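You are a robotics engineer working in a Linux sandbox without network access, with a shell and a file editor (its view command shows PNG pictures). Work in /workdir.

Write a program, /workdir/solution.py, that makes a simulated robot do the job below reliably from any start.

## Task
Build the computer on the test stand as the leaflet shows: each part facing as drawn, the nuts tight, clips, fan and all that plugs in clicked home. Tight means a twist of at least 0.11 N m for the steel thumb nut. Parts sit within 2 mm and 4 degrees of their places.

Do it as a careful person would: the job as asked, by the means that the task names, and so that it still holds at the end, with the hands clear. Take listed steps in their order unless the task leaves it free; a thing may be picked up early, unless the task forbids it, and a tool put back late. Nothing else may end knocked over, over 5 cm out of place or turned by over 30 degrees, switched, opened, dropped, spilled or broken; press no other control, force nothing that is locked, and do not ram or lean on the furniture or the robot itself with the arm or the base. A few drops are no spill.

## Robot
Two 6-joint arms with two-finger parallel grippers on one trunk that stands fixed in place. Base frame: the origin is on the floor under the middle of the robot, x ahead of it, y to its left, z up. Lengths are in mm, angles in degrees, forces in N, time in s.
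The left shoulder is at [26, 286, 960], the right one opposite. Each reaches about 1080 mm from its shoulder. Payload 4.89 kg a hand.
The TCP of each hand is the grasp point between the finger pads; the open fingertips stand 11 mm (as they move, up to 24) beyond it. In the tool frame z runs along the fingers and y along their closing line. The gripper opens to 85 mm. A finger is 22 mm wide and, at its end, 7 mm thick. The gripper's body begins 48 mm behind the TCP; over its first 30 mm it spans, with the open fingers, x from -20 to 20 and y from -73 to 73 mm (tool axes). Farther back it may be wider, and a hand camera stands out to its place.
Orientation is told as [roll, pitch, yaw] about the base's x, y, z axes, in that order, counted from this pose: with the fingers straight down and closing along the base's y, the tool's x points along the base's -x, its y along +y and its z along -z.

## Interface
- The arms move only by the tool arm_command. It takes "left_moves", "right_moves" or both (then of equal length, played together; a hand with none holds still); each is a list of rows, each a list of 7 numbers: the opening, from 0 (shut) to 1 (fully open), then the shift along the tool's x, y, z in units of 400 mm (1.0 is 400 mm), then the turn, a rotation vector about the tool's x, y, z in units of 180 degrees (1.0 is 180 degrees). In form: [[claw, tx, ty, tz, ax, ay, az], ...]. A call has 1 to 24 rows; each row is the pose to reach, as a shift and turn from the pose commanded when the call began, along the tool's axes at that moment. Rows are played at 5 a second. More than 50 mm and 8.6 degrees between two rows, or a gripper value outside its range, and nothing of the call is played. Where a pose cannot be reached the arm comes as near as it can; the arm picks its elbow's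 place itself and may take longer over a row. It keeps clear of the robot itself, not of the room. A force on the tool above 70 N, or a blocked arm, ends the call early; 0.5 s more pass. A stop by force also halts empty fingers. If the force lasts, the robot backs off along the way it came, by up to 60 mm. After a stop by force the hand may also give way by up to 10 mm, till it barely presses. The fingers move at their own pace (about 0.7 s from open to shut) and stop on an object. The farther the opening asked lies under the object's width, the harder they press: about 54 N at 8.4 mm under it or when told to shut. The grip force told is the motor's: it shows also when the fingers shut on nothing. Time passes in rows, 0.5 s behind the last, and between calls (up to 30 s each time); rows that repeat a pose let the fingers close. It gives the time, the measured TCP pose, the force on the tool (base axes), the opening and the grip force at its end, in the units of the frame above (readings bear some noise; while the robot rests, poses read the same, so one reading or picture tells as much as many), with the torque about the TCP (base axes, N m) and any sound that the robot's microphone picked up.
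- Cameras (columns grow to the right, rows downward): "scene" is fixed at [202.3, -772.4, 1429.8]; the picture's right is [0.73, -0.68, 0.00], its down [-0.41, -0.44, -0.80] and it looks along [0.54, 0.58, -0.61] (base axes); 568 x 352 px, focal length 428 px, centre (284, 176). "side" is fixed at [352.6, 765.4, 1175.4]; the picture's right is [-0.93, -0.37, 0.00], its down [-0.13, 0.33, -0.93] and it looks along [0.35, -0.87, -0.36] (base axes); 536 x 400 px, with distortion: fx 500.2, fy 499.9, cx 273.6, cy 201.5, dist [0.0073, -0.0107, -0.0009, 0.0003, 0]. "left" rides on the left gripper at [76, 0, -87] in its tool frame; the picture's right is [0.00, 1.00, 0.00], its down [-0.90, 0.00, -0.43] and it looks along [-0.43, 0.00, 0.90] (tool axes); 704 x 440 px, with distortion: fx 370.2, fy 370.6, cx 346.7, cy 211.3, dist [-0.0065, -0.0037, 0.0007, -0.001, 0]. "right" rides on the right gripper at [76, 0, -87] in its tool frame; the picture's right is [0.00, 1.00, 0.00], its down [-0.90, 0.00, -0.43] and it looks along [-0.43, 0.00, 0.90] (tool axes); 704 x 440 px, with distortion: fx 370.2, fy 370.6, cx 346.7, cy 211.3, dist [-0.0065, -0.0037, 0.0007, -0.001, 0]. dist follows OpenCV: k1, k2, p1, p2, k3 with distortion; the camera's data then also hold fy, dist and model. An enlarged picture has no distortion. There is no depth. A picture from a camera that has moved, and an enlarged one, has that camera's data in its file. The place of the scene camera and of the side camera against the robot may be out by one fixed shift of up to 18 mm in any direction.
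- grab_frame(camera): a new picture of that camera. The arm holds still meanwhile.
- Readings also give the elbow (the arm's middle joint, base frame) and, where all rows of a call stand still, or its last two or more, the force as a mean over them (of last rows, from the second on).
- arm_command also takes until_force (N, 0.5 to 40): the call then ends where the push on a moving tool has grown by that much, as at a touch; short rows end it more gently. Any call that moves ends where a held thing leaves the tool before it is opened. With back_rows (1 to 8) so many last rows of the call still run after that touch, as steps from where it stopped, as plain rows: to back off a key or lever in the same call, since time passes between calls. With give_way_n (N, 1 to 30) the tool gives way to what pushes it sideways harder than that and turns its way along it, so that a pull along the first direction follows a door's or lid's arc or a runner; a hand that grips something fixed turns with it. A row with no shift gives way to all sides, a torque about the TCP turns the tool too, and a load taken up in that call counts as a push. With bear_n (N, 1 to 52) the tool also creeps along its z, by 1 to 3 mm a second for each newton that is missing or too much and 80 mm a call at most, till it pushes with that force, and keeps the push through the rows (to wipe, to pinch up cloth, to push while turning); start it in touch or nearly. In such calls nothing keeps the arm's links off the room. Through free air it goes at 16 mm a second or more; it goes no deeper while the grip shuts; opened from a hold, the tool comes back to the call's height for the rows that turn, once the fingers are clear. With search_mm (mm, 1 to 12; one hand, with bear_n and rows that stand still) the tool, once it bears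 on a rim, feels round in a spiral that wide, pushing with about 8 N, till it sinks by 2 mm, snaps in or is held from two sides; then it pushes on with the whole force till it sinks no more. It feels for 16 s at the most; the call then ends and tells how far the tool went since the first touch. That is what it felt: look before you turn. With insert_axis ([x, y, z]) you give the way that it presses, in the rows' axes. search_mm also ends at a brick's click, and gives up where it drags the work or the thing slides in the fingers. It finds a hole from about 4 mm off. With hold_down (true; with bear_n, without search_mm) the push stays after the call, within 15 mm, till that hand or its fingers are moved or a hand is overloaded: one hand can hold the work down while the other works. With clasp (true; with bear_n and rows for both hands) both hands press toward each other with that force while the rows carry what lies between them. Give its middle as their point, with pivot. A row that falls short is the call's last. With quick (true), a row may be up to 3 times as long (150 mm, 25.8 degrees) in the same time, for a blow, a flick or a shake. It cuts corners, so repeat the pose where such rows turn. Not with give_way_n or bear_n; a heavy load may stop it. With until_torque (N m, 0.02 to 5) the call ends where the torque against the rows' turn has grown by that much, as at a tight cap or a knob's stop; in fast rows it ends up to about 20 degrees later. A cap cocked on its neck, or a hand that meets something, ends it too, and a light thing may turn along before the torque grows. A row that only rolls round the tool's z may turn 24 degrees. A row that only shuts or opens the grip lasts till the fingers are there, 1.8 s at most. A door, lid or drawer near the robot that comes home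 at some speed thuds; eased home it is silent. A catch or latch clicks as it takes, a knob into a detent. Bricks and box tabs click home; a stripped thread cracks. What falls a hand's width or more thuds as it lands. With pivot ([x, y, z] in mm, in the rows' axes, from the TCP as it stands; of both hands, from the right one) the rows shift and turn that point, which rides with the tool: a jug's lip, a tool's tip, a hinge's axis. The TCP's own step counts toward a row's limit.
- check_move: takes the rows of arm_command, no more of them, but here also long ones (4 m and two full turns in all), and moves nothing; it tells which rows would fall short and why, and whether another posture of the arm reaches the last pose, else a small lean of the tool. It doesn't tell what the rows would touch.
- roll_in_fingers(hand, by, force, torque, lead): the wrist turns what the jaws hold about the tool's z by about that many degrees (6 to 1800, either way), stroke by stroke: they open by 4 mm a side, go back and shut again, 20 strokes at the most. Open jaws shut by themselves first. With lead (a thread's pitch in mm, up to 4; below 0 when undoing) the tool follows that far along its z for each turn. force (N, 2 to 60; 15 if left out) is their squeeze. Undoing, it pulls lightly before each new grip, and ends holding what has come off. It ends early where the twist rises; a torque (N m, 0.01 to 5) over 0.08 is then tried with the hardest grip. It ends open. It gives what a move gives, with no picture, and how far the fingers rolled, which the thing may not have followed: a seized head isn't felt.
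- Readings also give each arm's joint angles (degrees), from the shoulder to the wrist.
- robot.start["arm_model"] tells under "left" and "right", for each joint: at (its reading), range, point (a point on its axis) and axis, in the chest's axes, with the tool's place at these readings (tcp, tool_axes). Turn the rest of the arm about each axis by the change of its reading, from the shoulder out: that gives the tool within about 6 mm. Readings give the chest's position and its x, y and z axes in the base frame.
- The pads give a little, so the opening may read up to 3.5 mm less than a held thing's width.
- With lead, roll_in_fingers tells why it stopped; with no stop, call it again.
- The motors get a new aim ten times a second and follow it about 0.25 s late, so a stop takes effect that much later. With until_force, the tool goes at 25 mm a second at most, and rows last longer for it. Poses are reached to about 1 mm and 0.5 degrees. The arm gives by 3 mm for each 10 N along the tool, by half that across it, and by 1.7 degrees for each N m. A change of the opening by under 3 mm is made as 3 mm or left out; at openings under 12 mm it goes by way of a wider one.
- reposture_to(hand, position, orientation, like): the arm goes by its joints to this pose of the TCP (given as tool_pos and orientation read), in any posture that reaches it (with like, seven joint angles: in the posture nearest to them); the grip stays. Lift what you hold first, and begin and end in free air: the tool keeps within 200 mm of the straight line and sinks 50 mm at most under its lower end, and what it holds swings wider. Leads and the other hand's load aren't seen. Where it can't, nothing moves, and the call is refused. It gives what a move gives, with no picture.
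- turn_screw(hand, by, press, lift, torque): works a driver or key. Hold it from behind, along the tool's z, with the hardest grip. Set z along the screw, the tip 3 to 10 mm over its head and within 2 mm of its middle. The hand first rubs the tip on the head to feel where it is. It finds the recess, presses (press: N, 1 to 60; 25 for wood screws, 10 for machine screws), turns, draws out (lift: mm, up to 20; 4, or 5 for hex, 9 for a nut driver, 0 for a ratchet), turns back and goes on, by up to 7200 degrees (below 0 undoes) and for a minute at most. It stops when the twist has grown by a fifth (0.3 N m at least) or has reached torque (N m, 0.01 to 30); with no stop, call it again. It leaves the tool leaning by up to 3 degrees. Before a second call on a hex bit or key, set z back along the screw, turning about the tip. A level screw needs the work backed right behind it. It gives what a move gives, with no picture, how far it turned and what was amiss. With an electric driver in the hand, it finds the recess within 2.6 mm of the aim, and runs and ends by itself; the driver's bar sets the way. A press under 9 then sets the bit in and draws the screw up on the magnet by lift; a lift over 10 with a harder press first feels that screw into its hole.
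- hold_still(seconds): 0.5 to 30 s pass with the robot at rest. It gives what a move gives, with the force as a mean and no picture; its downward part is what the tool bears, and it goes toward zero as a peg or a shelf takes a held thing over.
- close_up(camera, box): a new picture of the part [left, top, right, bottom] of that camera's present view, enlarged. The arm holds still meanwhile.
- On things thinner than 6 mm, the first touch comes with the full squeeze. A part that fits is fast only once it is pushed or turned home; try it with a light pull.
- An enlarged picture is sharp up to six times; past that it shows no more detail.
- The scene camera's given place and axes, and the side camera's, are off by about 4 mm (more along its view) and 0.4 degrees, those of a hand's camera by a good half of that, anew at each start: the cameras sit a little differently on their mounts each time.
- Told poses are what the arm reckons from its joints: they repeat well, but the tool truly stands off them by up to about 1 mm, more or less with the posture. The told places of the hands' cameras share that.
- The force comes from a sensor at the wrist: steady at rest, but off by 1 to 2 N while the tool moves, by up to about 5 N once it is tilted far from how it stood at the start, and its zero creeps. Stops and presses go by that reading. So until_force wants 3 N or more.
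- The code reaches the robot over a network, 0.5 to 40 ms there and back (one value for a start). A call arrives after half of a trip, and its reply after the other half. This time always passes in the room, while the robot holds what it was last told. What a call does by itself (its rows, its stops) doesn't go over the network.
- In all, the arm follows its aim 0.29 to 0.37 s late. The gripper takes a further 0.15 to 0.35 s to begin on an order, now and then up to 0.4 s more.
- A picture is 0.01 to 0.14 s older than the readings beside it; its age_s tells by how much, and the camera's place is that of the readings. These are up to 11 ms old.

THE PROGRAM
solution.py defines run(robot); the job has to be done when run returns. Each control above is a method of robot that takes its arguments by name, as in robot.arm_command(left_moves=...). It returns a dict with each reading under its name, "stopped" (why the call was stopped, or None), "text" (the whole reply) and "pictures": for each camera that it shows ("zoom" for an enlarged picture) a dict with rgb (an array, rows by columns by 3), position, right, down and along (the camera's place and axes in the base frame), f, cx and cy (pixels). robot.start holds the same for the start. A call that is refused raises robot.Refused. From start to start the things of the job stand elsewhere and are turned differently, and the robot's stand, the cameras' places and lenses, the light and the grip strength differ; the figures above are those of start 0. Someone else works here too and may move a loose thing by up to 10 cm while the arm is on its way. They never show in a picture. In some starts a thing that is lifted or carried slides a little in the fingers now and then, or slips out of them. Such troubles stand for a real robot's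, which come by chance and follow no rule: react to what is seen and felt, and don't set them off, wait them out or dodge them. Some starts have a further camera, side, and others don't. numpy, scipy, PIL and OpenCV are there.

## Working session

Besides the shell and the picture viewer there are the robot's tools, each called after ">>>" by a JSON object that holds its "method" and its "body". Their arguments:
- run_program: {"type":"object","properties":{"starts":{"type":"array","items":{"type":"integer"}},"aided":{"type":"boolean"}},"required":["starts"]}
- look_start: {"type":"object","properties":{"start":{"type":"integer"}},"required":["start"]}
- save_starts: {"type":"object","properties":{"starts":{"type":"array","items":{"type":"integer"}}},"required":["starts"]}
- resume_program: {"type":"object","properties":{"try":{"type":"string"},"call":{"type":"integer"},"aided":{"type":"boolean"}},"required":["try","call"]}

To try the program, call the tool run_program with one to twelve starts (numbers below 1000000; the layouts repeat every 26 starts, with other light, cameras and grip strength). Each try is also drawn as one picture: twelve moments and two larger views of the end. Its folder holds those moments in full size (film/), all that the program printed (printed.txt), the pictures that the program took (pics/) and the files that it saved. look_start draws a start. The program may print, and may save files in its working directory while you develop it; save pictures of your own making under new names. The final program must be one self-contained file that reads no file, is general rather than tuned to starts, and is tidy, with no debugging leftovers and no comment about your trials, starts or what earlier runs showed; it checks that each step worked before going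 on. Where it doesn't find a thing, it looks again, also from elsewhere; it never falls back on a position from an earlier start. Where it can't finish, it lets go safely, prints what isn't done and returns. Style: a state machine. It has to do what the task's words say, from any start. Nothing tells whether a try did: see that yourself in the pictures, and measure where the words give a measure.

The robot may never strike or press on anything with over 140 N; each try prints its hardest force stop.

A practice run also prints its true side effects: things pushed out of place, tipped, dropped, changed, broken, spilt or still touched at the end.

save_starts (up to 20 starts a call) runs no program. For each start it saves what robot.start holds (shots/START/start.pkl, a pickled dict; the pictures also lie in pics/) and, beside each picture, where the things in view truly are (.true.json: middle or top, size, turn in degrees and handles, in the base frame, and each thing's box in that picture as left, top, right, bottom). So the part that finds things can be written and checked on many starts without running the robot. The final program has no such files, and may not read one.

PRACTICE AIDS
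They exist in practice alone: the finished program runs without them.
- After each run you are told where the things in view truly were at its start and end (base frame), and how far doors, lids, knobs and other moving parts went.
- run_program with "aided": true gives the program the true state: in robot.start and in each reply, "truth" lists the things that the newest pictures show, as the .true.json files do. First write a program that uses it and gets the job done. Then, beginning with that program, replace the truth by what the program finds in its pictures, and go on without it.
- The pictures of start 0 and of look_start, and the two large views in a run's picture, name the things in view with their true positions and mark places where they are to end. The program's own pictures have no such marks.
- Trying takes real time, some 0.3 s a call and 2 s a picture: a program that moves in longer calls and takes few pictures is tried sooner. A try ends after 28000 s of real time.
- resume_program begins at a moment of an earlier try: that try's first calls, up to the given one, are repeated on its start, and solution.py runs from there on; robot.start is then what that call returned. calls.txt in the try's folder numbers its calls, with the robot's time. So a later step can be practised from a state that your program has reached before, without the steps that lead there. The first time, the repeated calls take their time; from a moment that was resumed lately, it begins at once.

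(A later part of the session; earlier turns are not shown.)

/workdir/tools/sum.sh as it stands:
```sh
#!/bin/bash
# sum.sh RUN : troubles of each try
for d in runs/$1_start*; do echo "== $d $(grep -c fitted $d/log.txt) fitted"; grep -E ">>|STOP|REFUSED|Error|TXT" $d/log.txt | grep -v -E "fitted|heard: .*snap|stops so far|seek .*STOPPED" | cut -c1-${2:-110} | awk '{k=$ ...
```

>>> {"method": "run_program", "body": {"starts": [54,56,58,59,60,61,62,63,64,65]}}

```text
start 54: the program ran to its end; ended at 2265 s after 944 calls; force stops 0; side effects: none; picture: runs/049_start54/film.png
truly, at the start (base frame, mm): mainboard middle [885.0, 155.0, 769.0], turned -90.0 degrees; processor middle [690.0, 4.0, 756.0], turned -3.0 degrees; finned cooler middle [663.0, -99.0, 758.0], turned -90.0 degrees; steel thumb nut middle [887.0, -117.0, 751.0], turned 159.0 degrees; steel thumb nut middle [767.0, 187.0, 745.0], turned -64.0 degrees; steel thumb nut middle [684.0, 327.0, 745.0], turned -120.0 degrees; steel thumb nut middle [627.0, 29.0, 745.0], turned 48.0 degrees; storage stick middle [701.0, -306.0, 745.0], turned -92.0 degrees; cooler clip middle [750.0, 29.0, 746.0], turned 65.0 degrees; cooler clip middle [768.0, 233.0, 746.0], turned -136.0 degrees; cooler fan middle [675.0, -208.0, 747.0], turned 158.0 degrees; desktop memory module middle [890.0, -453.0, 764.0], turned -90.0 degrees; desktop memory module middle [890.0, -491.0, 764.0], turned -90.0 degrees; power module middle [662.0, -407.0, 745.0], turned 160.0 degrees; network card middle [670.0, -544.0, 744.0], turned 176.0 degrees; graphics card middle [816.0, -142.0, 754.0], turned 93.0 degrees
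truly, at the end (base frame, mm): mainboard middle [864.0, -119.0, 773.0], turned -90.0 degrees; processor middle [912.0, -96.0, 767.0], turned -90.0 degrees; finned cooler middle [913.0, -97.0, 788.0], turned -90.0 degrees; steel thumb nut middle [782.0, -17.0, 765.0], turned 118.0 degrees; steel thumb nut middle [948.0, -17.0, 765.0], turned -88.0 degrees; steel thumb nut middle [948.0, -223.0, 765.0], turned -129.0 degrees; steel thumb nut middle [782.0, -223.0, 765.0], turned -40.0 degrees; storage stick middle [862.0, -79.0, 767.0], turned -90.0 degrees; cooler clip middle [912.0, -51.0, 793.0], turned 121.0 degrees; cooler clip middle [912.0, -143.0, 793.0], turned -62.0 degrees; cooler fan middle [913.0, -97.0, 809.0], turned 89.0 degrees; desktop memory module middle [876.0, -171.0, 777.0], turned -90.0 degrees; desktop memory module middle [877.0, -192.0, 777.0], turned -90.0 degrees; power module middle [870.0, -219.0, 780.0], turned -90.0 degrees; network card middle [831.0, -68.0, 783.0], turned -90.0 degrees; graphics card middle [804.0, -93.0, 790.0], turned -90.0 degrees
step 19 calls 944 t 2265 real 2990 cpu 65 mem 405

start 56: the program ran to its end; ended at 2848 s after 1226 calls; force stops 1, the hardest at 70 N; side effects: none; picture: runs/049_start56/film.png
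truly, at the start (base frame, mm): mainboard middle [885.0, 155.0, 769.0], turned -90.0 degrees; processor middle [698.0, 21.0, 756.0], turned 27.0 degrees; finned cooler middle [654.0, -88.0, 758.0], turned -142.0 degrees; steel thumb nut middle [638.0, 159.0, 745.0], turned 152.0 degrees; steel thumb nut middle [764.0, 236.0, 745.0], turned -63.0 degrees; steel thumb nut middle [872.0, -115.0, 751.0], turned 176.0 degrees; steel thumb nut middle [833.0, -88.0, 751.0], turned -49.0 degrees; storage stick middle [700.0, -337.0, 745.0], turned -78.0 degrees; cooler clip middle [635.0, 279.0, 746.0], turned -36.0 degrees; cooler clip middle [707.0, 288.0, 746.0], turned -140.0 degrees; cooler fan middle [684.0, -194.0, 747.0], turned -79.0 degrees; desktop memory module middle [890.0, -453.0, 764.0], turned -90.0 degrees; desktop memory module middle [890.0, -491.0, 764.0], turned -90.0 degrees; power module middle [949.0, -259.0, 748.0], turned -90.0 degrees; network card middle [700.0, -571.0, 744.0], turned -44.0 degrees; graphics card middle [1039.0, -420.0, 748.0], turned 87.0 degrees
truly, at the end (base frame, mm): mainboard middle [865.0, -120.0, 773.0], turned -90.0 degrees; processor middle [914.0, -98.0, 767.0], turned -90.0 degrees; finned cooler middle [914.0, -98.0, 788.0], turned -90.0 degrees; steel thumb nut middle [782.0, -223.0, 765.0], turned -120.0 degrees; steel thumb nut middle [948.0, -223.0, 765.0], turned -101.0 degrees; steel thumb nut middle [782.0, -17.0, 765.0], turned 160.0 degrees; steel thumb nut middle [948.0, -17.0, 765.0], turned -14.0 degrees; storage stick middle [863.0, -80.0, 767.0], turned -90.0 degrees; cooler clip middle [913.0, -144.0, 793.0], turned -150.0 degrees; cooler clip middle [913.0, -52.0, 793.0], turned 89.0 degrees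; cooler fan middle [914.0, -98.0, 809.0], turned 0.0 degrees; desktop memory module middle [877.0, -172.0, 777.0], turned -90.0 degrees; desktop memory module middle [877.0, -193.0, 777.0], turned -90.0 degrees; power module middle [971.0, -264.0, 745.0], turned -90.0 degrees; network card middle [700.0, -571.0, 744.0], turned -44.0 degrees; graphics card middle [1039.0, -420.0, 748.0], turned 87.0 degrees
step 13 calls 1226 t 2848 real 3622 cpu 181 mem 416

start 58: the program ran to its end; ended at 2345 s after 1033 calls; force stops 0; side effects: none; picture: runs/049_start58/film.png
truly, at the start (base frame, mm): mainboard middle [924.0, 251.0, 768.0], turned -74.0 degrees; processor middle [701.0, 3.0, 756.0], turned -9.0 degrees; finned cooler middle [691.0, -134.0, 758.0], turned -170.0 degrees; steel thumb nut middle [831.0, -18.0, 751.0], turned 100.0 degrees; steel thumb nut middle [959.0, 45.0, 745.0], turned 83.0 degrees; steel thumb nut middle [887.0, -31.0, 751.0], turned 22.0 degrees; steel thumb nut middle [815.0, -174.0, 751.0], turned 101.0 degrees; storage stick middle [679.0, -358.0, 745.0], turned 30.0 degrees; cooler clip middle [639.0, -42.0, 746.0], turned 177.0 degrees; cooler clip middle [703.0, 295.0, 746.0], turned -34.0 degrees; cooler fan middle [685.0, -228.0, 747.0], turned -98.0 degrees; desktop memory module middle [890.0, -453.0, 764.0], turned -90.0 degrees; desktop memory module middle [890.0, -491.0, 764.0], turned -90.0 degrees; power module middle [1073.0, -397.0, 745.0], turned 164.0 degrees; network card middle [706.0, -454.0, 749.0], turned -56.0 degrees; graphics card middle [729.0, -548.0, 748.0], turned 172.0 degrees
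truly, at the end (base frame, mm): mainboard middle [865.0, -121.0, 773.0], turned -90.0 degrees; processor middle [913.0, -98.0, 767.0], turned -89.0 degrees; finned cooler middle [914.0, -98.0, 788.0], turned 90.0 degrees; steel thumb nut middle [782.0, -17.0, 765.0], turned -180.0 degrees; steel thumb nut middle [948.0, -17.0, 765.0], turned 90.0 degrees; steel thumb nut middle [782.0, -223.0, 765.0], turned 19.0 degrees; steel thumb nut middle [948.0, -223.0, 765.0], turned -84.0 degrees; storage stick middle [863.0, -81.0, 767.0], turned -90.0 degrees; cooler clip middle [913.0, -52.0, 793.0], turned 121.0 degrees; cooler clip middle [914.0, -144.0, 793.0], turned -120.0 degrees; cooler fan middle [914.0, -98.0, 809.0], turned -1.0 degrees; desktop memory module middle [878.0, -173.0, 777.0], turned -90.0 degrees; desktop memory module middle [878.0, -194.0, 777.0], turned -90.0 degrees; power module middle [871.0, -221.0, 780.0], turned -90.0 degrees; network card middle [831.0, -70.0, 783.0], turned -90.0 degrees; graphics card middle [805.0, -95.0, 790.0], turned -90.0 degrees
step 19 calls 1033 t 2345 real 3010 cpu 73 mem 410

start 59: the program ran to its end; ended at 1493 s after 651 calls; force stops 0; side effects: none; picture: runs/049_start59/film.png
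truly, at the start (base frame, mm): mainboard middle [975.0, 203.0, 769.0], turned 116.0 degrees; processor middle [762.0, -52.0, 756.0], turned -16.0 degrees; finned cooler middle [728.0, -181.0, 758.0], turned 175.0 degrees; steel thumb nut middle [784.0, 48.0, 757.0], turned -102.0 degrees; steel thumb nut middle [674.0, 276.0, 745.0], turned 125.0 degrees; steel thumb nut middle [867.0, -8.0, 745.0], turned -94.0 degrees; steel thumb nut middle [788.0, 88.0, 757.0], turned -54.0 degrees; storage stick middle [709.0, -437.0, 745.0], turned 177.0 degrees; cooler clip middle [695.0, 99.0, 746.0], turned 87.0 degrees; cooler clip middle [772.0, 278.0, 746.0], turned 117.0 degrees; cooler fan middle [722.0, -329.0, 747.0], turned 14.0 degrees; desktop memory module middle [940.0, -503.0, 764.0], turned -90.0 degrees; desktop memory module middle [940.0, -541.0, 764.0], turned -90.0 degrees; power module middle [833.0, -603.0, 745.0], turned 125.0 degrees; network card middle [911.0, -188.0, 750.0], turned -114.0 degrees; graphics card middle [917.0, -104.0, 754.0], turned -176.0 degrees
truly, at the end (base frame, mm): mainboard middle [915.0, -169.0, 773.0], turned -90.0 degrees; processor middle [762.0, -52.0, 756.0], turned -16.0 degrees; finned cooler middle [728.0, -181.0, 758.0], turned 175.0 degrees; steel thumb nut middle [702.0, -31.0, 745.0], turned 21.0 degrees; steel thumb nut middle [674.0, 276.0, 745.0], turned 125.0 degrees; steel thumb nut middle [832.0, -67.0, 765.0], turned 168.0 degrees; steel thumb nut middle [735.0, 35.0, 757.0], turned -3.0 degrees; storage stick middle [709.0, -437.0, 745.0], turned 177.0 degrees; cooler clip middle [695.0, 99.0, 746.0], turned 87.0 degrees; cooler clip middle [772.0, 278.0, 746.0], turned 117.0 degrees; cooler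 fan middle [722.0, -329.0, 747.0], turned 14.0 degrees; desktop memory module middle [940.0, -503.0, 764.0], turned -90.0 degrees; desktop memory module middle [940.0, -541.0, 764.0], turned -90.0 degrees; power module middle [833.0, -603.0, 745.0], turned 125.0 degrees; network card middle [751.0, 168.0, 756.0], turned 67.0 degrees; graphics card middle [942.0, -390.0, 762.0], turned 180.0 degrees
step 2 calls 651 t 1493 real 1821 cpu 184 mem 413

start 60: the program ran to its end; ended at 2923 s after 1221 calls; force stops 0; side effects: none; picture: runs/049_start60/film.png
truly, at the start (base frame, mm): mainboard middle [873.0, 128.0, 769.0], turned -94.0 degrees; processor middle [689.0, -21.0, 756.0], turned -26.0 degrees; finned cooler middle [647.0, -134.0, 758.0], turned 146.0 degrees; steel thumb nut middle [934.0, -51.0, 751.0], turned 90.0 degrees; steel thumb nut middle [628.0, -26.0, 745.0], turned -38.0 degrees; steel thumb nut middle [679.0, 253.0, 757.0], turned 111.0 degrees; steel thumb nut middle [802.0, -151.0, 751.0], turned 63.0 degrees; storage stick middle [685.0, -299.0, 745.0], turned 101.0 degrees; cooler clip middle [700.0, 302.0, 746.0], turned -30.0 degrees; cooler clip middle [645.0, 291.0, 746.0], turned -84.0 degrees; cooler fan middle [650.0, -443.0, 747.0], turned -92.0 degrees; desktop memory module middle [890.0, -453.0, 764.0], turned -90.0 degrees; desktop memory module middle [890.0, -491.0, 764.0], turned -90.0 degrees; power module middle [662.0, -527.0, 745.0], turned 170.0 degrees; network card middle [906.0, -141.0, 750.0], turned 158.0 degrees; graphics card middle [941.0, -352.0, 777.0], turned -90.0 degrees
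truly, at the end (base frame, mm): mainboard middle [865.0, -119.0, 773.0], turned -90.0 degrees; processor middle [912.0, -97.0, 767.0], turned -90.0 degrees; finned cooler middle [912.0, -98.0, 788.0], turned 90.0 degrees; steel thumb nut middle [782.0, -17.0, 765.0], turned -140.0 degrees; steel thumb nut middle [948.0, -17.0, 765.0], turned 47.0 degrees; steel thumb nut middle [948.0, -223.0, 765.0], turned 49.0 degrees; steel thumb nut middle [782.0, -223.0, 765.0], turned 27.0 degrees; storage stick middle [863.0, -79.0, 767.0], turned -90.0 degrees; cooler clip middle [913.0, -52.0, 793.0], turned 119.0 degrees; cooler clip middle [912.0, -144.0, 793.0], turned -126.0 degrees; cooler fan middle [912.0, -98.0, 809.0], turned 0.0 degrees; desktop memory module middle [876.0, -171.0, 777.0], turned -90.0 degrees; desktop memory module middle [876.0, -193.0, 777.0], turned -90.0 degrees; power module middle [869.0, -219.0, 780.0], turned -90.0 degrees; network card middle [831.0, -69.0, 783.0], turned -90.0 degrees; graphics card middle [804.0, -93.0, 790.0], turned -90.0 degrees
step 19 calls 1221 t 2923 real 3640 cpu 170 mem 560

start 61: the program ran to its end; ended at 2457 s after 1039 calls; force stops 0; side effects: none; picture: runs/049_start61/film.png
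truly, at the start (base frame, mm): mainboard middle [440.0, 827.0, 765.0], turned 134.0 degrees; processor middle [488.0, 511.0, 756.0], turned 52.0 degrees; finned cooler middle [547.0, 425.0, 758.0], turned 174.0 degrees; steel thumb nut middle [276.0, 696.0, 745.0], turned 158.0 degrees; steel thumb nut middle [320.0, 729.0, 745.0], turned -138.0 degrees; steel thumb nut middle [460.0, 586.0, 757.0], turned -157.0 degrees; steel thumb nut middle [367.0, 576.0, 757.0], turned 112.0 degrees; storage stick middle [1088.0, 266.0, 745.0], turned -73.0 degrees; cooler clip middle [626.0, 656.0, 746.0], turned -142.0 degrees; cooler clip middle [584.0, 597.0, 751.0], turned -180.0 degrees; cooler fan middle [629.0, 271.0, 747.0], turned -51.0 degrees; desktop memory module middle [929.0, 306.0, 764.0], turned -41.0 degrees; desktop memory module middle [957.0, 281.0, 764.0], turned -41.0 degrees; power module middle [1109.0, 358.0, 745.0], turned 68.0 degrees; network card middle [746.0, 532.0, 750.0], turned -71.0 degrees; graphics card middle [705.0, 367.0, 758.0], turned -161.0 degrees
truly, at the end (base frame, mm): mainboard middle [697.0, 526.0, 773.0], turned -45.0 degrees; processor middle [715.0, 575.0, 767.0], turned -44.0 degrees; finned cooler middle [715.0, 576.0, 788.0], turned 135.0 degrees; steel thumb nut middle [828.0, 513.0, 765.0], turned -16.0 degrees; steel thumb nut middle [711.0, 395.0, 765.0], turned 172.0 degrees; steel thumb nut middle [565.0, 541.0, 765.0], turned -3.0 degrees; steel thumb nut middle [682.0, 658.0, 765.0], turned -60.0 degrees; storage stick middle [667.0, 553.0, 767.0], turned -45.0 degrees; cooler clip middle [682.0, 608.0, 793.0], turned 142.0 degrees; cooler clip middle [747.0, 543.0, 793.0], turned -67.0 degrees; cooler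 fan middle [715.0, 576.0, 809.0], turned -45.0 degrees; desktop memory module middle [741.0, 498.0, 777.0], turned -45.0 degrees; desktop memory module middle [757.0, 483.0, 777.0], turned -45.0 degrees; power module middle [771.0, 459.0, 780.0], turned -45.0 degrees; network card middle [637.0, 538.0, 783.0], turned -45.0 degrees; graphics card middle [636.0, 501.0, 790.0], turned -45.0 degrees
step 19 calls 1039 t 2457 real 3182 cpu 78 mem 406

start 62: the program ran to its end; ended at 2441 s after 1016 calls; force stops 0; side effects: none; picture: runs/049_start62/film.png
truly, at the start (base frame, mm): mainboard middle [932.0, 245.0, 767.0], turned 99.0 degrees; processor middle [669.0, 18.0, 756.0], turned -9.0 degrees; finned cooler middle [685.0, -98.0, 758.0], turned -79.0 degrees; steel thumb nut middle [690.0, 289.0, 745.0], turned -56.0 degrees; steel thumb nut middle [637.0, 170.0, 745.0], turned -90.0 degrees; steel thumb nut middle [725.0, 12.0, 745.0], turned 100.0 degrees; steel thumb nut middle [625.0, 132.0, 745.0], turned -32.0 degrees; storage stick middle [664.0, -393.0, 745.0], turned -113.0 degrees; cooler clip middle [645.0, 308.0, 746.0], turned -107.0 degrees; cooler clip middle [837.0, -100.0, 752.0], turned 77.0 degrees; cooler fan middle [675.0, -245.0, 747.0], turned -94.0 degrees; desktop memory module middle [890.0, -453.0, 764.0], turned -90.0 degrees; desktop memory module middle [890.0, -491.0, 764.0], turned -90.0 degrees; power module middle [785.0, -559.0, 745.0], turned -108.0 degrees; network card middle [857.0, -213.0, 750.0], turned 134.0 degrees; graphics card middle [712.0, -523.0, 749.0], turned -89.0 degrees
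truly, at the end (base frame, mm): mainboard middle [865.0, -120.0, 773.0], turned -90.0 degrees; processor middle [913.0, -97.0, 767.0], turned -89.0 degrees; finned cooler middle [913.0, -98.0, 788.0], turned 90.0 degrees; steel thumb nut middle [948.0, -223.0, 765.0], turned -83.0 degrees; steel thumb nut middle [782.0, -223.0, 765.0], turned 175.0 degrees; steel thumb nut middle [782.0, -17.0, 765.0], turned 81.0 degrees; steel thumb nut middle [948.0, -17.0, 765.0], turned 22.0 degrees; storage stick middle [863.0, -80.0, 767.0], turned -90.0 degrees; cooler clip middle [913.0, -144.0, 793.0], turned -125.0 degrees; cooler clip middle [912.0, -52.0, 793.0], turned 15.0 degrees; cooler fan middle [913.0, -98.0, 809.0], turned 0.0 degrees; desktop memory module middle [877.0, -172.0, 777.0], turned -90.0 degrees; desktop memory module middle [877.0, -193.0, 777.0], turned -90.0 degrees; power module middle [870.0, -220.0, 780.0], turned -89.0 degrees; network card middle [831.0, -69.0, 783.0], turned -90.0 degrees; graphics card middle [804.0, -94.0, 790.0], turned -90.0 degrees
step 19 calls 1016 t 2441 real 3218 cpu 65 mem 415

start 63: the program ran to its end; ended at 2638 s after 1148 calls; force stops 1, the hardest at 98 N; side effects: none; picture: runs/049_start63/film.png
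truly, at the start (base frame, mm): mainboard middle [885.0, 155.0, 769.0], turned -90.0 degrees; processor middle [702.0, 12.0, 756.0], turned 4.0 degrees; finned cooler middle [669.0, -91.0, 758.0], turned 54.0 degrees; steel thumb nut middle [738.0, 293.0, 745.0], turned 73.0 degrees; steel thumb nut middle [683.0, 155.0, 757.0], turned 37.0 degrees; steel thumb nut middle [833.0, -91.0, 751.0], turned 157.0 degrees; steel thumb nut middle [629.0, 219.0, 745.0], turned -131.0 degrees; storage stick middle [652.0, -375.0, 745.0], turned -97.0 degrees; cooler clip middle [769.0, 72.0, 746.0], turned -88.0 degrees; cooler clip middle [676.0, 303.0, 746.0], turned -73.0 degrees; cooler fan middle [682.0, -221.0, 747.0], turned -122.0 degrees; desktop memory module middle [844.0, -472.0, 764.0], turned -87.0 degrees; desktop memory module middle [846.0, -510.0, 764.0], turned -87.0 degrees; power module middle [885.0, -230.0, 751.0], turned -30.0 degrees; network card middle [1002.0, -452.0, 744.0], turned -36.0 degrees; graphics card middle [890.0, -369.0, 777.0], turned -87.0 degrees
truly, at the end (base frame, mm): mainboard middle [864.0, -120.0, 773.0], turned -90.0 degrees; processor middle [912.0, -97.0, 767.0], turned -90.0 degrees; finned cooler middle [912.0, -98.0, 788.0], turned -90.0 degrees; steel thumb nut middle [948.0, -223.0, 765.0], turned 11.0 degrees; steel thumb nut middle [948.0, -17.0, 765.0], turned 148.0 degrees; steel thumb nut middle [782.0, -17.0, 765.0], turned 5.0 degrees; steel thumb nut middle [782.0, -223.0, 765.0], turned -41.0 degrees; storage stick middle [862.0, -80.0, 767.0], turned -90.0 degrees; cooler clip middle [912.0, -52.0, 793.0], turned 121.0 degrees; cooler clip middle [912.0, -144.0, 793.0], turned -115.0 degrees; cooler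 fan middle [912.0, -98.0, 809.0], turned -89.0 degrees; desktop memory module middle [876.0, -171.0, 777.0], turned -90.0 degrees; desktop memory module middle [876.0, -193.0, 777.0], turned -90.0 degrees; power module middle [869.0, -220.0, 780.0], turned -90.0 degrees; network card middle [830.0, -69.0, 783.0], turned -90.0 degrees; graphics card middle [804.0, -94.0, 790.0], turned -90.0 degrees
step 19 calls 1148 t 2638 real 3520 cpu 85 mem 407

start 64: the program ran to its end; ended at 2650 s after 1131 calls; force stops 0; side effects: none; picture: runs/049_start64/film.png
truly, at the start (base frame, mm): mainboard middle [871.0, 164.0, 769.0], turned -96.0 degrees; processor middle [716.0, 13.0, 756.0], turned 0.0 degrees; finned cooler middle [680.0, -88.0, 758.0], turned -101.0 degrees; steel thumb nut middle [612.0, 211.0, 745.0], turned -51.0 degrees; steel thumb nut middle [898.0, -21.0, 751.0], turned -100.0 degrees; steel thumb nut middle [802.0, -38.0, 751.0], turned 44.0 degrees; steel thumb nut middle [833.0, -181.0, 751.0], turned -152.0 degrees; storage stick middle [661.0, -357.0, 745.0], turned 108.0 degrees; cooler clip middle [727.0, 297.0, 746.0], turned 160.0 degrees; cooler clip middle [952.0, -52.0, 752.0], turned -129.0 degrees; cooler fan middle [681.0, -209.0, 747.0], turned -161.0 degrees; desktop memory module middle [890.0, -453.0, 764.0], turned -90.0 degrees; desktop memory module middle [890.0, -491.0, 764.0], turned -90.0 degrees; power module middle [1041.0, -412.0, 745.0], turned -102.0 degrees; network card middle [850.0, -108.0, 750.0], turned 131.0 degrees; graphics card middle [858.0, -576.0, 748.0], turned 58.0 degrees
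truly, at the end (base frame, mm): mainboard middle [865.0, -119.0, 773.0], turned -90.0 degrees; processor middle [913.0, -98.0, 767.0], turned -90.0 degrees; finned cooler middle [914.0, -98.0, 788.0], turned -90.0 degrees; steel thumb nut middle [948.0, -223.0, 765.0], turned -137.0 degrees; steel thumb nut middle [782.0, -17.0, 765.0], turned 158.0 degrees; steel thumb nut middle [948.0, -17.0, 765.0], turned 83.0 degrees; steel thumb nut middle [782.0, -223.0, 765.0], turned 75.0 degrees; storage stick middle [863.0, -79.0, 767.0], turned -90.0 degrees; cooler clip middle [913.0, -144.0, 793.0], turned -14.0 degrees; cooler clip middle [913.0, -52.0, 793.0], turned 163.0 degrees; cooler fan middle [914.0, -98.0, 809.0], turned 90.0 degrees; desktop memory module middle [877.0, -171.0, 777.0], turned -90.0 degrees; desktop memory module middle [877.0, -193.0, 777.0], turned -90.0 degrees; power module middle [870.0, -219.0, 780.0], turned -90.0 degrees; network card middle [831.0, -69.0, 783.0], turned -90.0 degrees; graphics card middle [805.0, -94.0, 790.0], turned -90.0 degrees
step 19 calls 1131 t 2650 real 3374 cpu 78 mem 409

start 65: the program ran to its end; ended at 2889 s after 1204 calls; force stops 0; side effects: none; picture: runs/049_start65/film.png
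truly, at the start (base frame, mm): mainboard middle [876.0, 173.0, 769.0], turned -92.0 degrees; processor middle [665.0, 5.0, 756.0], turned -16.0 degrees; finned cooler middle [712.0, -105.0, 758.0], turned -87.0 degrees; steel thumb nut middle [751.0, 310.0, 745.0], turned -119.0 degrees; steel thumb nut middle [640.0, 131.0, 745.0], turned 46.0 degrees; steel thumb nut middle [702.0, 195.0, 757.0], turned 1.0 degrees; steel thumb nut middle [655.0, -204.0, 745.0], turned -21.0 degrees; storage stick middle [667.0, -317.0, 745.0], turned -110.0 degrees; cooler clip middle [781.0, 18.0, 750.0], turned 110.0 degrees; cooler clip middle [753.0, -17.0, 750.0], turned -155.0 degrees; cooler fan middle [711.0, -204.0, 747.0], turned -7.0 degrees; desktop memory module middle [890.0, -453.0, 764.0], turned -90.0 degrees; desktop memory module middle [890.0, -491.0, 764.0], turned -90.0 degrees; power module middle [680.0, -466.0, 745.0], turned 166.0 degrees; network card middle [918.0, -254.0, 747.0], turned 176.0 degrees; graphics card middle [697.0, -355.0, 750.0], turned 52.0 degrees
truly, at the end (base frame, mm): mainboard middle [866.0, -120.0, 773.0], turned -90.0 degrees; processor middle [914.0, -98.0, 767.0], turned -90.0 degrees; finned cooler middle [914.0, -98.0, 788.0], turned 90.0 degrees; steel thumb nut middle [948.0, -223.0, 765.0], turned -147.0 degrees; steel thumb nut middle [782.0, -17.0, 765.0], turned 160.0 degrees; steel thumb nut middle [948.0, -17.0, 765.0], turned 114.0 degrees; steel thumb nut middle [782.0, -223.0, 765.0], turned 159.0 degrees; storage stick middle [864.0, -80.0, 767.0], turned -90.0 degrees; cooler clip middle [914.0, -144.0, 793.0], turned -147.0 degrees; cooler clip middle [914.0, -52.0, 793.0], turned -46.0 degrees;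 cooler fan middle [914.0, -98.0, 809.0], turned 0.0 degrees; desktop memory module middle [878.0, -172.0, 777.0], turned -90.0 degrees; desktop memory module middle [878.0, -193.0, 777.0], turned -90.0 degrees; power module middle [871.0, -220.0, 780.0], turned -90.0 degrees; network card middle [832.0, -69.0, 783.0], turned -90.0 degrees; graphics card middle [805.0, -94.0, 790.0], turned -90.0 degrees
step 19 calls 1204 t 2889 real 3540 cpu 104 mem 567
```

```bash
cd /workdir; bash tools/sum.sh 049 120
```

```text
== runs/049_start54 19 fitted
== runs/049_start56 13 fitted
[152] >> pick: the fingers did not shut on the part as planned
   x2
[178] >> pick: the fingers met something on their way
   x6
[271] >> pick: the fingers did not shut on the part as planned
[284] >> pick: the fingers met something on their way
   x7
[382] >> locate: no hand gets at the power module
[791] >> insert: the processor stands 2.2 mm over its seat
[815] STOP stopped in row 4 (right hand): the held thing left the tool; the commanded pose is now the measured one
[834] >> insert: the processor stands 2.8 mm over its seat
[835] STOP stopped in row 4 (right hand): the held thing left the tool; the commanded pose is now the measured one
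[835] >> recover: the right arm was stopped: stopped in row 4 (right hand): the held thing left the tool; the commanded 
[858] STOP stopped in row 2 (right hand): the force on the tool passed its limit at 70 N (the readings are from after th
[858] >> pick: the right arm was stopped: stopped in row 2 (right hand): the force on the tool passed its limit at 70 N 
[864] >> locate: no hand gets at the storage stick
[936] >> insert: the right arm does not settle
[972] >> insert: the cooler stands 2.9 mm over its seat
[1176] >> locate: no hand gets at the power module
   x13
[1224] >> not done: power module, network card, graphics card, diagnostic card, beeper, coin cell
== runs/049_start58 19 fitted
[118] >> pick: the thumb nut is no longer where it was
== runs/049_start59 2 fitted
[109] STOP stopped in row 16 (right hand): the held thing left the tool; the commanded pose is now the measured one
[109] >> put_down: the right arm was stopped: stopped in row 16 (right hand): the held thing left the tool; the commande
[649] >> not done: thumb nut, thumb nut, thumb nut, processor, storage stick, cooler, cooler clip, cooler clip, fan, mem
== runs/049_start60 19 fitted
[191] >> pick: the fingers did not shut on the part as planned
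[417] STOP stopped in row 14 (right hand): the held thing left the tool; the commanded pose is now the measured one
[417] >> insert: the right arm was stopped: stopped in row 14 (right hand): the held thing left the tool; the commanded 
[470] >> insert: the nut slides over the thread, so it is upside down
[584] STOP stopped in row 7 (right hand): the held thing left the tool; the commanded pose is now the measured one
[584] >> insert: the right arm was stopped: stopped in row 7 (right hand): the held thing left the tool; the commanded p
[714] STOP stopped in row 4 (right hand): the held thing left the tool; the commanded pose is now the measured one
[714] >> insert: the right arm was stopped: stopped in row 4 (right hand): the held thing left the tool; the commanded p
[991] STOP stopped in row 13 (left hand): the held thing left the tool; the commanded pose is now the measured one
[991] >> pass_over: the left arm was stopped: stopped in row 13 (left hand): the held thing left the tool; the commanded
[1012] STOP stopped in row 5 (left hand): the held thing left the tool; the commanded pose is now the measured one
[1012] >> pass_over: the right arm was stopped: stopped in row 5 (left hand): the held thing left the tool; the commande
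[1153] STOP stopped in row 5 (right hand): the held thing left the tool; the commanded pose is now the measured one
[1153] >> insert: the right arm was stopped: stopped in row 5 (right hand): the held thing left the tool; the commanded 
== runs/049_start61 19 fitted
== runs/049_start62 19 fitted
[950] >> pick: the beeper is no longer where it was
== runs/049_start63 19 fitted
[830] STOP stopped in row 3 (right hand): the force on the tool passed its limit at 98 N (the readings are from after th
[830]      at [ 0.2 -2.5 -0.4] [-0.5  0.1 -0.2] F [-1.3  1.1  5.4] STOPPED
[836] >> check: the memory module is not in its seat
[846] TXT heard: pop
[862] STOP stopped in row 2 (right hand): the held thing left the tool; the commanded pose is now the measured one
[862] >> insert: the right arm was stopped: stopped in row 2 (right hand): the held thing left the tool; the commanded p
[1007] STOP stopped in row 7 (right hand): the held thing left the tool; the commanded pose is now the measured one
[1007] >> pick: the right arm was stopped: stopped in row 7 (right hand): the held thing left the tool; the commanded po
== runs/049_start64 19 fitted
[493] >> pick: the thumb nut is no longer where it was
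[737] STOP stopped in row 17 (left hand): the held thing left the tool; the commanded pose is now the measured one
[737] >> insert: the right arm was stopped: stopped in row 17 (left hand): the held thing left the tool; the commanded p
== runs/049_start65 19 fitted
[126] STOP stopped in row 23 (left hand): the held thing left the tool; the commanded pose is now the measured one
[126] >> put_down: the left arm was stopped: stopped in row 23 (left hand): the held thing left the tool; the commanded 
[369] STOP stopped in row 1 (left hand): the held thing left the tool; the commanded pose is now the measured one
[371] >> tighten: the left arm was stopped: stopped in row 1 (left hand): the held thing left the tool; the commanded po
[416] STOP stopped in row 14 (right hand): the held thing left the tool; the commanded pose is now the measured one
[416] >> insert: the right arm was stopped: stopped in row 14 (right hand): the held thing left the tool; the commanded 
[466] >> insert: the nut slides over the thread, so it is upside down
[544] >> tighten: the fingers met something beside the nut
   x3
```

```bash
cd /workdir; tools/lg 049_start59 0 700 210 | grep -v "register\|grips\|feel\|   at \|pregrasp\|held\|stroke" | head -120
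```

```text
[0] CALIBRATE  step 0 t=0 cpu=0 
[27]   calib left 3 [-0.5 -1.8 -2.1][-0.3  0.   0.1] stand [ 914.7 -170.   740.1][  0.  -0. -90.] gain [108. 112. 116.]
[39]   calib right 3 [-0.9  1.5 -0.4][-0.   0.2  0.1] stand [ 914.2 -169.3  739.9][  0.    0.  -89.8] gain [102. 104. 108.]
[39]   stand [ 914.5 -169.6  740. ][  0.    0.  -89.9] leaflet [ 10.1 134.3  -0.1][59.7  0.2 -0. ]
[39] SURVEY  step 0 t=69 cpu=3 
[81]   discovered [('mainboard', 0.58, [-372, 61, 30]), ('rack', 0.64, [274, -10, 7]), ('block', 0.78, [-284, -159, 7]), ('graphics card', 0.54, [-66, 2, 13]), ('network card', 0.6, [18, -4, 10]), ('diagnostic 
[81]   discovered [] missing []
[81]   discovered [] missing []
[81] CHOOSE  step 0 t=144 cpu=14 
[81] LOCATE graphics card step 0 t=144 cpu=14 
[85]   relocate graphics card True 0.52 [-37.6   4.3  18.6][ 90.5   0.3 -85.7] moved [0.8 0.8 0.5] err 
[85]   relocate network card True 0.60 [27.1 15.8 12.7][ 90.8   6.5 -24.1] moved [ 0.8  0.7 -0.6] err 
[85]   way_aside r9/t20/w57 in part [32.8 14.1 28.7][ 90.   0. -20.] 0.6s
[85] PICK graphics card step 0 t=160 cpu=16 
[91] PUT_DOWN graphics card step 0 t=175 cpu=16 r38/t20/w57 in part [32.8 14.1 28.7][ 90.   0. -20.]
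[96] CHOOSE graphics card step 0 t=186 cpu=16 
[96] LOCATE beeper step 0 t=186 cpu=16 
[100]   relocate beeper True 0.70 [-4.3 86.5 12.9][-131.3  -83.1  118.4] moved [-0.1  0.6 -0.1] err 
[100]   way_aside r17/t35/w12 in part [-21.5   0.    0.3][  0. -50. 180.] 0.5s
[100] PICK beeper step 0 t=194 cpu=17 
[108] PUT_DOWN beeper step 0 t=212 cpu=17 r9/t35/w12 in part [-21.5   0.    0.3][  0. -50. 180.]
[110] CHOOSE  step 0 t=217 cpu=17 
[110] SEARCH  step 0 t=217 cpu=17 
[114]   discovered [('beeper', 0.79, [-75, -33, 14])] missing []
[114] CHOOSE  step 0 t=226 cpu=21 
[114] LOCATE beeper step 0 t=226 cpu=21 
[118]   relocate beeper True 0.62 [-76.1 -35.7   4.8][-3.1 -0.5 39.1] moved [-2.8  1.1 -0. ] err 
[118]   way_aside r7/t3/w12 in part [-0.   0.  28.7][180.   0. 180.] 0.1s
[118] PICK beeper step 0 t=235 cpu=21 
[124] PUT_DOWN beeper step 0 t=247 cpu=21 r6/t2/w12 in part [-0.   0.  28.7][180.   0. 180.]
[129] CHOOSE beeper step 0 t=257 cpu=21 
[129] LOCATE network card step 0 t=257 cpu=21 
[133]   relocate network card True 0.63 [27.6 15.4 12.2][ 90.3   6.7 -24.1] moved [-0.4 -0.5 -0.3] err 
[133]   way_aside r9/t3/w44 in part [-5.8 18.5 21.8][90.  0. 10.] 0.6s
[133] PICK network card step 0 t=266 cpu=22 
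[141] PUT_DOWN network card step 0 t=279 cpu=22 r13/t3/w44 in part [-5.8 18.5 21.8][90.  0. 10.]
[147] CHOOSE network card step 0 t=293 cpu=22 
[147] LOCATE mainboard step 0 t=293 cpu=22 
[153]   relocate mainboard True 0.59 [-372.2   61.5   16.6][  -0.1    0.1 -153.7] moved [ 0.1  0.1 -0.2] err 
[153]   way_to_seat NONE 0.3s
[153]   way_aside l7/t10/w22 in part [25.  -5.1 25.9][180. -10. -90.] 0.0s
[153] PICK mainboard step 0 t=311 cpu=23 
[160] PUT_DOWN mainboard step 0 t=328 cpu=23 l45/t10/w22 in part [25.  -5.1 25.9][180. -10. -90.]
[165] CHOOSE mainboard step 0 t=339 cpu=23 
[165] LOCATE mainboard step 0 t=339 cpu=23 
[169]   relocate mainboard True 0.57 [-386.7   16.3   13.8][  4.2  -2.3 -60.1] moved [ 0.4  0.2 -3.8] err 
[169]   way_to_seat r18/t38/w22 in part [ 42.1 -13.   26.6][180.  40.   0.] 0.0s
[169] PICK mainboard step 0 t=345 cpu=24 
[179] INSERT mainboard step 0 t=370 cpu=24 r5/t40/w22 in part [ 42.1 -13.   26.6][180.  40.   0.]
[193] CHECK mainboard step 0 t=400 cpu=25 
[194]   seat error [0.3 0.6 0.6]
[194] >> mainboard fitted
[194] CHOOSE  step 1 t=400 cpu=25 
[194] SEARCH  step 1 t=400 cpu=25 
[199]   discovered [('board rest', 0.88, [-273, 20, 7])] missing []
[199] CHOOSE  step 1 t=416 cpu=25 
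[199] LOCATE thumb nut step 1 t=416 cpu=25 
[205]   relocate thumb nut True 0.75 [-161.8  -47.7    0.3][ 0.2 -0.5 65.7] moved [-0.5  0.5 -0.6] err 
[205]   way_to_seat r11/t1/w16 in part [-0.   0.  27.1][180.   0. 180.] 0.7s
[205] PICK thumb nut step 1 t=433 cpu=26 
[212] INSERT thumb nut step 1 t=447 cpu=26 r3/t0/w16 in part [-0.   0.  27.1][180.   0. 180.]
[227] TIGHTEN thumb nut step 1 t=477 cpu=27 
[253] CHECK thumb nut step 1 t=573 cpu=27 
[254]   seat error [0.5 0.8 1.4]
[254] >> thumb nut fitted
[254] CHOOSE  step 2 t=573 cpu=27 
[254] LOCATE thumb nut step 2 t=573 cpu=27 
[261]   relocate thumb nut True 0.72 [-217.8 -129.6   11.9][ 1.1  0.3 84.8] moved [ 0.6  0.2 -0.7] err 
[261]   way_to_seat NONE 0.8s
[261]   way_aside l10/t1/w16 in part [-0.   0.  28.5][180.   0.   0.] 0.2s
[261] PICK thumb nut step 2 t=589 cpu=28 
[267] PUT_DOWN thumb nut step 2 t=604 cpu=30 l134/t0/w16 in part [-0.   0.  28.5][180.   0.   0.]
[272] CHOOSE thumb nut step 2 t=617 cpu=30 
[272] LOCATE thumb nut step 2 t=617 cpu=30 
[276]   relocate thumb nut True 0.77 [-257.9 -125.3   11.7][ -0.5  -1.4 103.4] moved [ 1.1  0.2 -0.6] err 
[276]   way_to_seat NONE 1.0s
[276]   way_aside l10/t1/w16 in part [-0.   0.  28.5][180.   0.   0.] 0.2s
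[276] PICK thumb nut step 2 t=625 cpu=31 
[282] PUT_DOWN thumb nut step 2 t=637 cpu=36 l134/t1/w16 in part [-0.   0.  28.5][180.   0.   0.]
[287] CHOOSE thumb nut step 2 t=651 cpu=36 
[287] LOCATE thumb nut step 2 t=651 cpu=36 
[291]   relocate thumb nut True 0.73 [-204.1 -124.5   11.5][  -1.1   -0.2 -120.3] moved [ 0.6 -0.3 -1.4] err 
[291]   way_to_seat NONE 0.8s
[291]   way_aside l10/t1/w16 in part [-0.   0.  28.5][180.   0. 180.] 0.2s
[291] PICK thumb nut step 2 t=657 cpu=37 
[297] PUT_DOWN thumb nut step 2 t=672 cpu=41 l135/t0/w16 in part [-0.   0.  28.5][180.   0. 180.]
[302] CHOOSE thumb nut step 2 t=686 cpu=41 
[302] LOCATE thumb nut step 2 t=686 cpu=41 
[306]   relocate thumb nut True 0.74 [-204.5 -178.3   11.6][ 0.6  0.7 25.6] moved [ 0.6  0.4 -2.5] err 
[306]   way_to_seat NONE 1.0s
[306]   way_aside l10/t1/w16 in part [-0.   0.  28.5][180.   0.   0.] 0.2s
[306] PICK thumb nut step 2 t=692 cpu=42 
[313] PUT_DOWN thumb nut step 2 t=706 cpu=47 l134/t1/w16 in part [-0.   0.  28.5][180.   0.   0.]
[319] CHOOSE thumb nut step 2 t=724 cpu=47 
[319] LOCATE thumb nut step 2 t=724 cpu=47 
[323]   relocate thumb nut True 0.57 [-205.6 -126.2   11.8][   2.5   -6.3 -174.1] moved [ 0.4  1.  -1.5] err 
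[323]   way_to_seat NONE 0.7s
[323]   way_aside l11/t3/w16 in part [-1.6  0.  28.7][180.  10. 180.] 0.2s
[323] PICK thumb nut step 2 t=730 cpu=48 
[329] PUT_DOWN thumb nut step 2 t=744 cpu=52 l135/t6/w16 in part [-1.6  0.  28.7][180.  10. 180.]
[334] CHOOSE thumb nut step 2 t=760 cpu=52 
[334] LOCATE thumb nut step 2 t=760 cpu=52 
[338]   relocate thumb nut True 0.76 [-206.5 -177.7   11.7][ -1.2  -0.6 148.8] moved [ 1.3  0.9 -3. ] err 
[338]   way_to_seat NONE 0.9s
[338]   way_aside l10/t1/w16 in part [-0.   0.  28.5][180.   0.   0.] 0.2s
[338] PICK thumb nut step 2 t=768 cpu=53 
[344] PUT_DOWN thumb nut step 2 t=780 cpu=58 l134/t1/w16 in part [-0.   0.  28.5][180.   0.   0.]
[349] CHOOSE thumb nut step 2 t=796 cpu=58 
[349] LOCATE thumb nut step 2 t=796 cpu=58 
[353]   relocate thumb nut True 0.70 [-204.  -124.7   11.7][  -2.1    1.7 -150.4] moved [ 0.9 -0.3 -1. ] err 
[353]   way_to_seat NONE 0.8s
[353]   way_aside l10/t3/w16 in part [-0.   0.  28.5][180.   0.   0.] 0.2s
[353] PICK thumb nut step 2 t=802 cpu=59 
[359] PUT_DOWN thumb nut step 2 t=813 cpu=63 l135/t1/w16 in part [-0.   0.  28.5][180.   0.   0.]
[364] CHOOSE thumb nut step 2 t=828 cpu=63 
[364] LOCATE thumb nut step 2 t=828 cpu=63 
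[368]   relocate thumb nut True 0.76 [-204.6 -178.7   11.8][  -1.   -0. -154.] moved [ 0.7  0.1 -1.7] err 
[368]   way_to_seat NONE 0.8s
[368]   way_aside l10/t1/w16 in part [-0.   0.  28.5][180.   0.   0.] 0.2s
[368] PICK thumb nut step 2 t=833 cpu=64 
```

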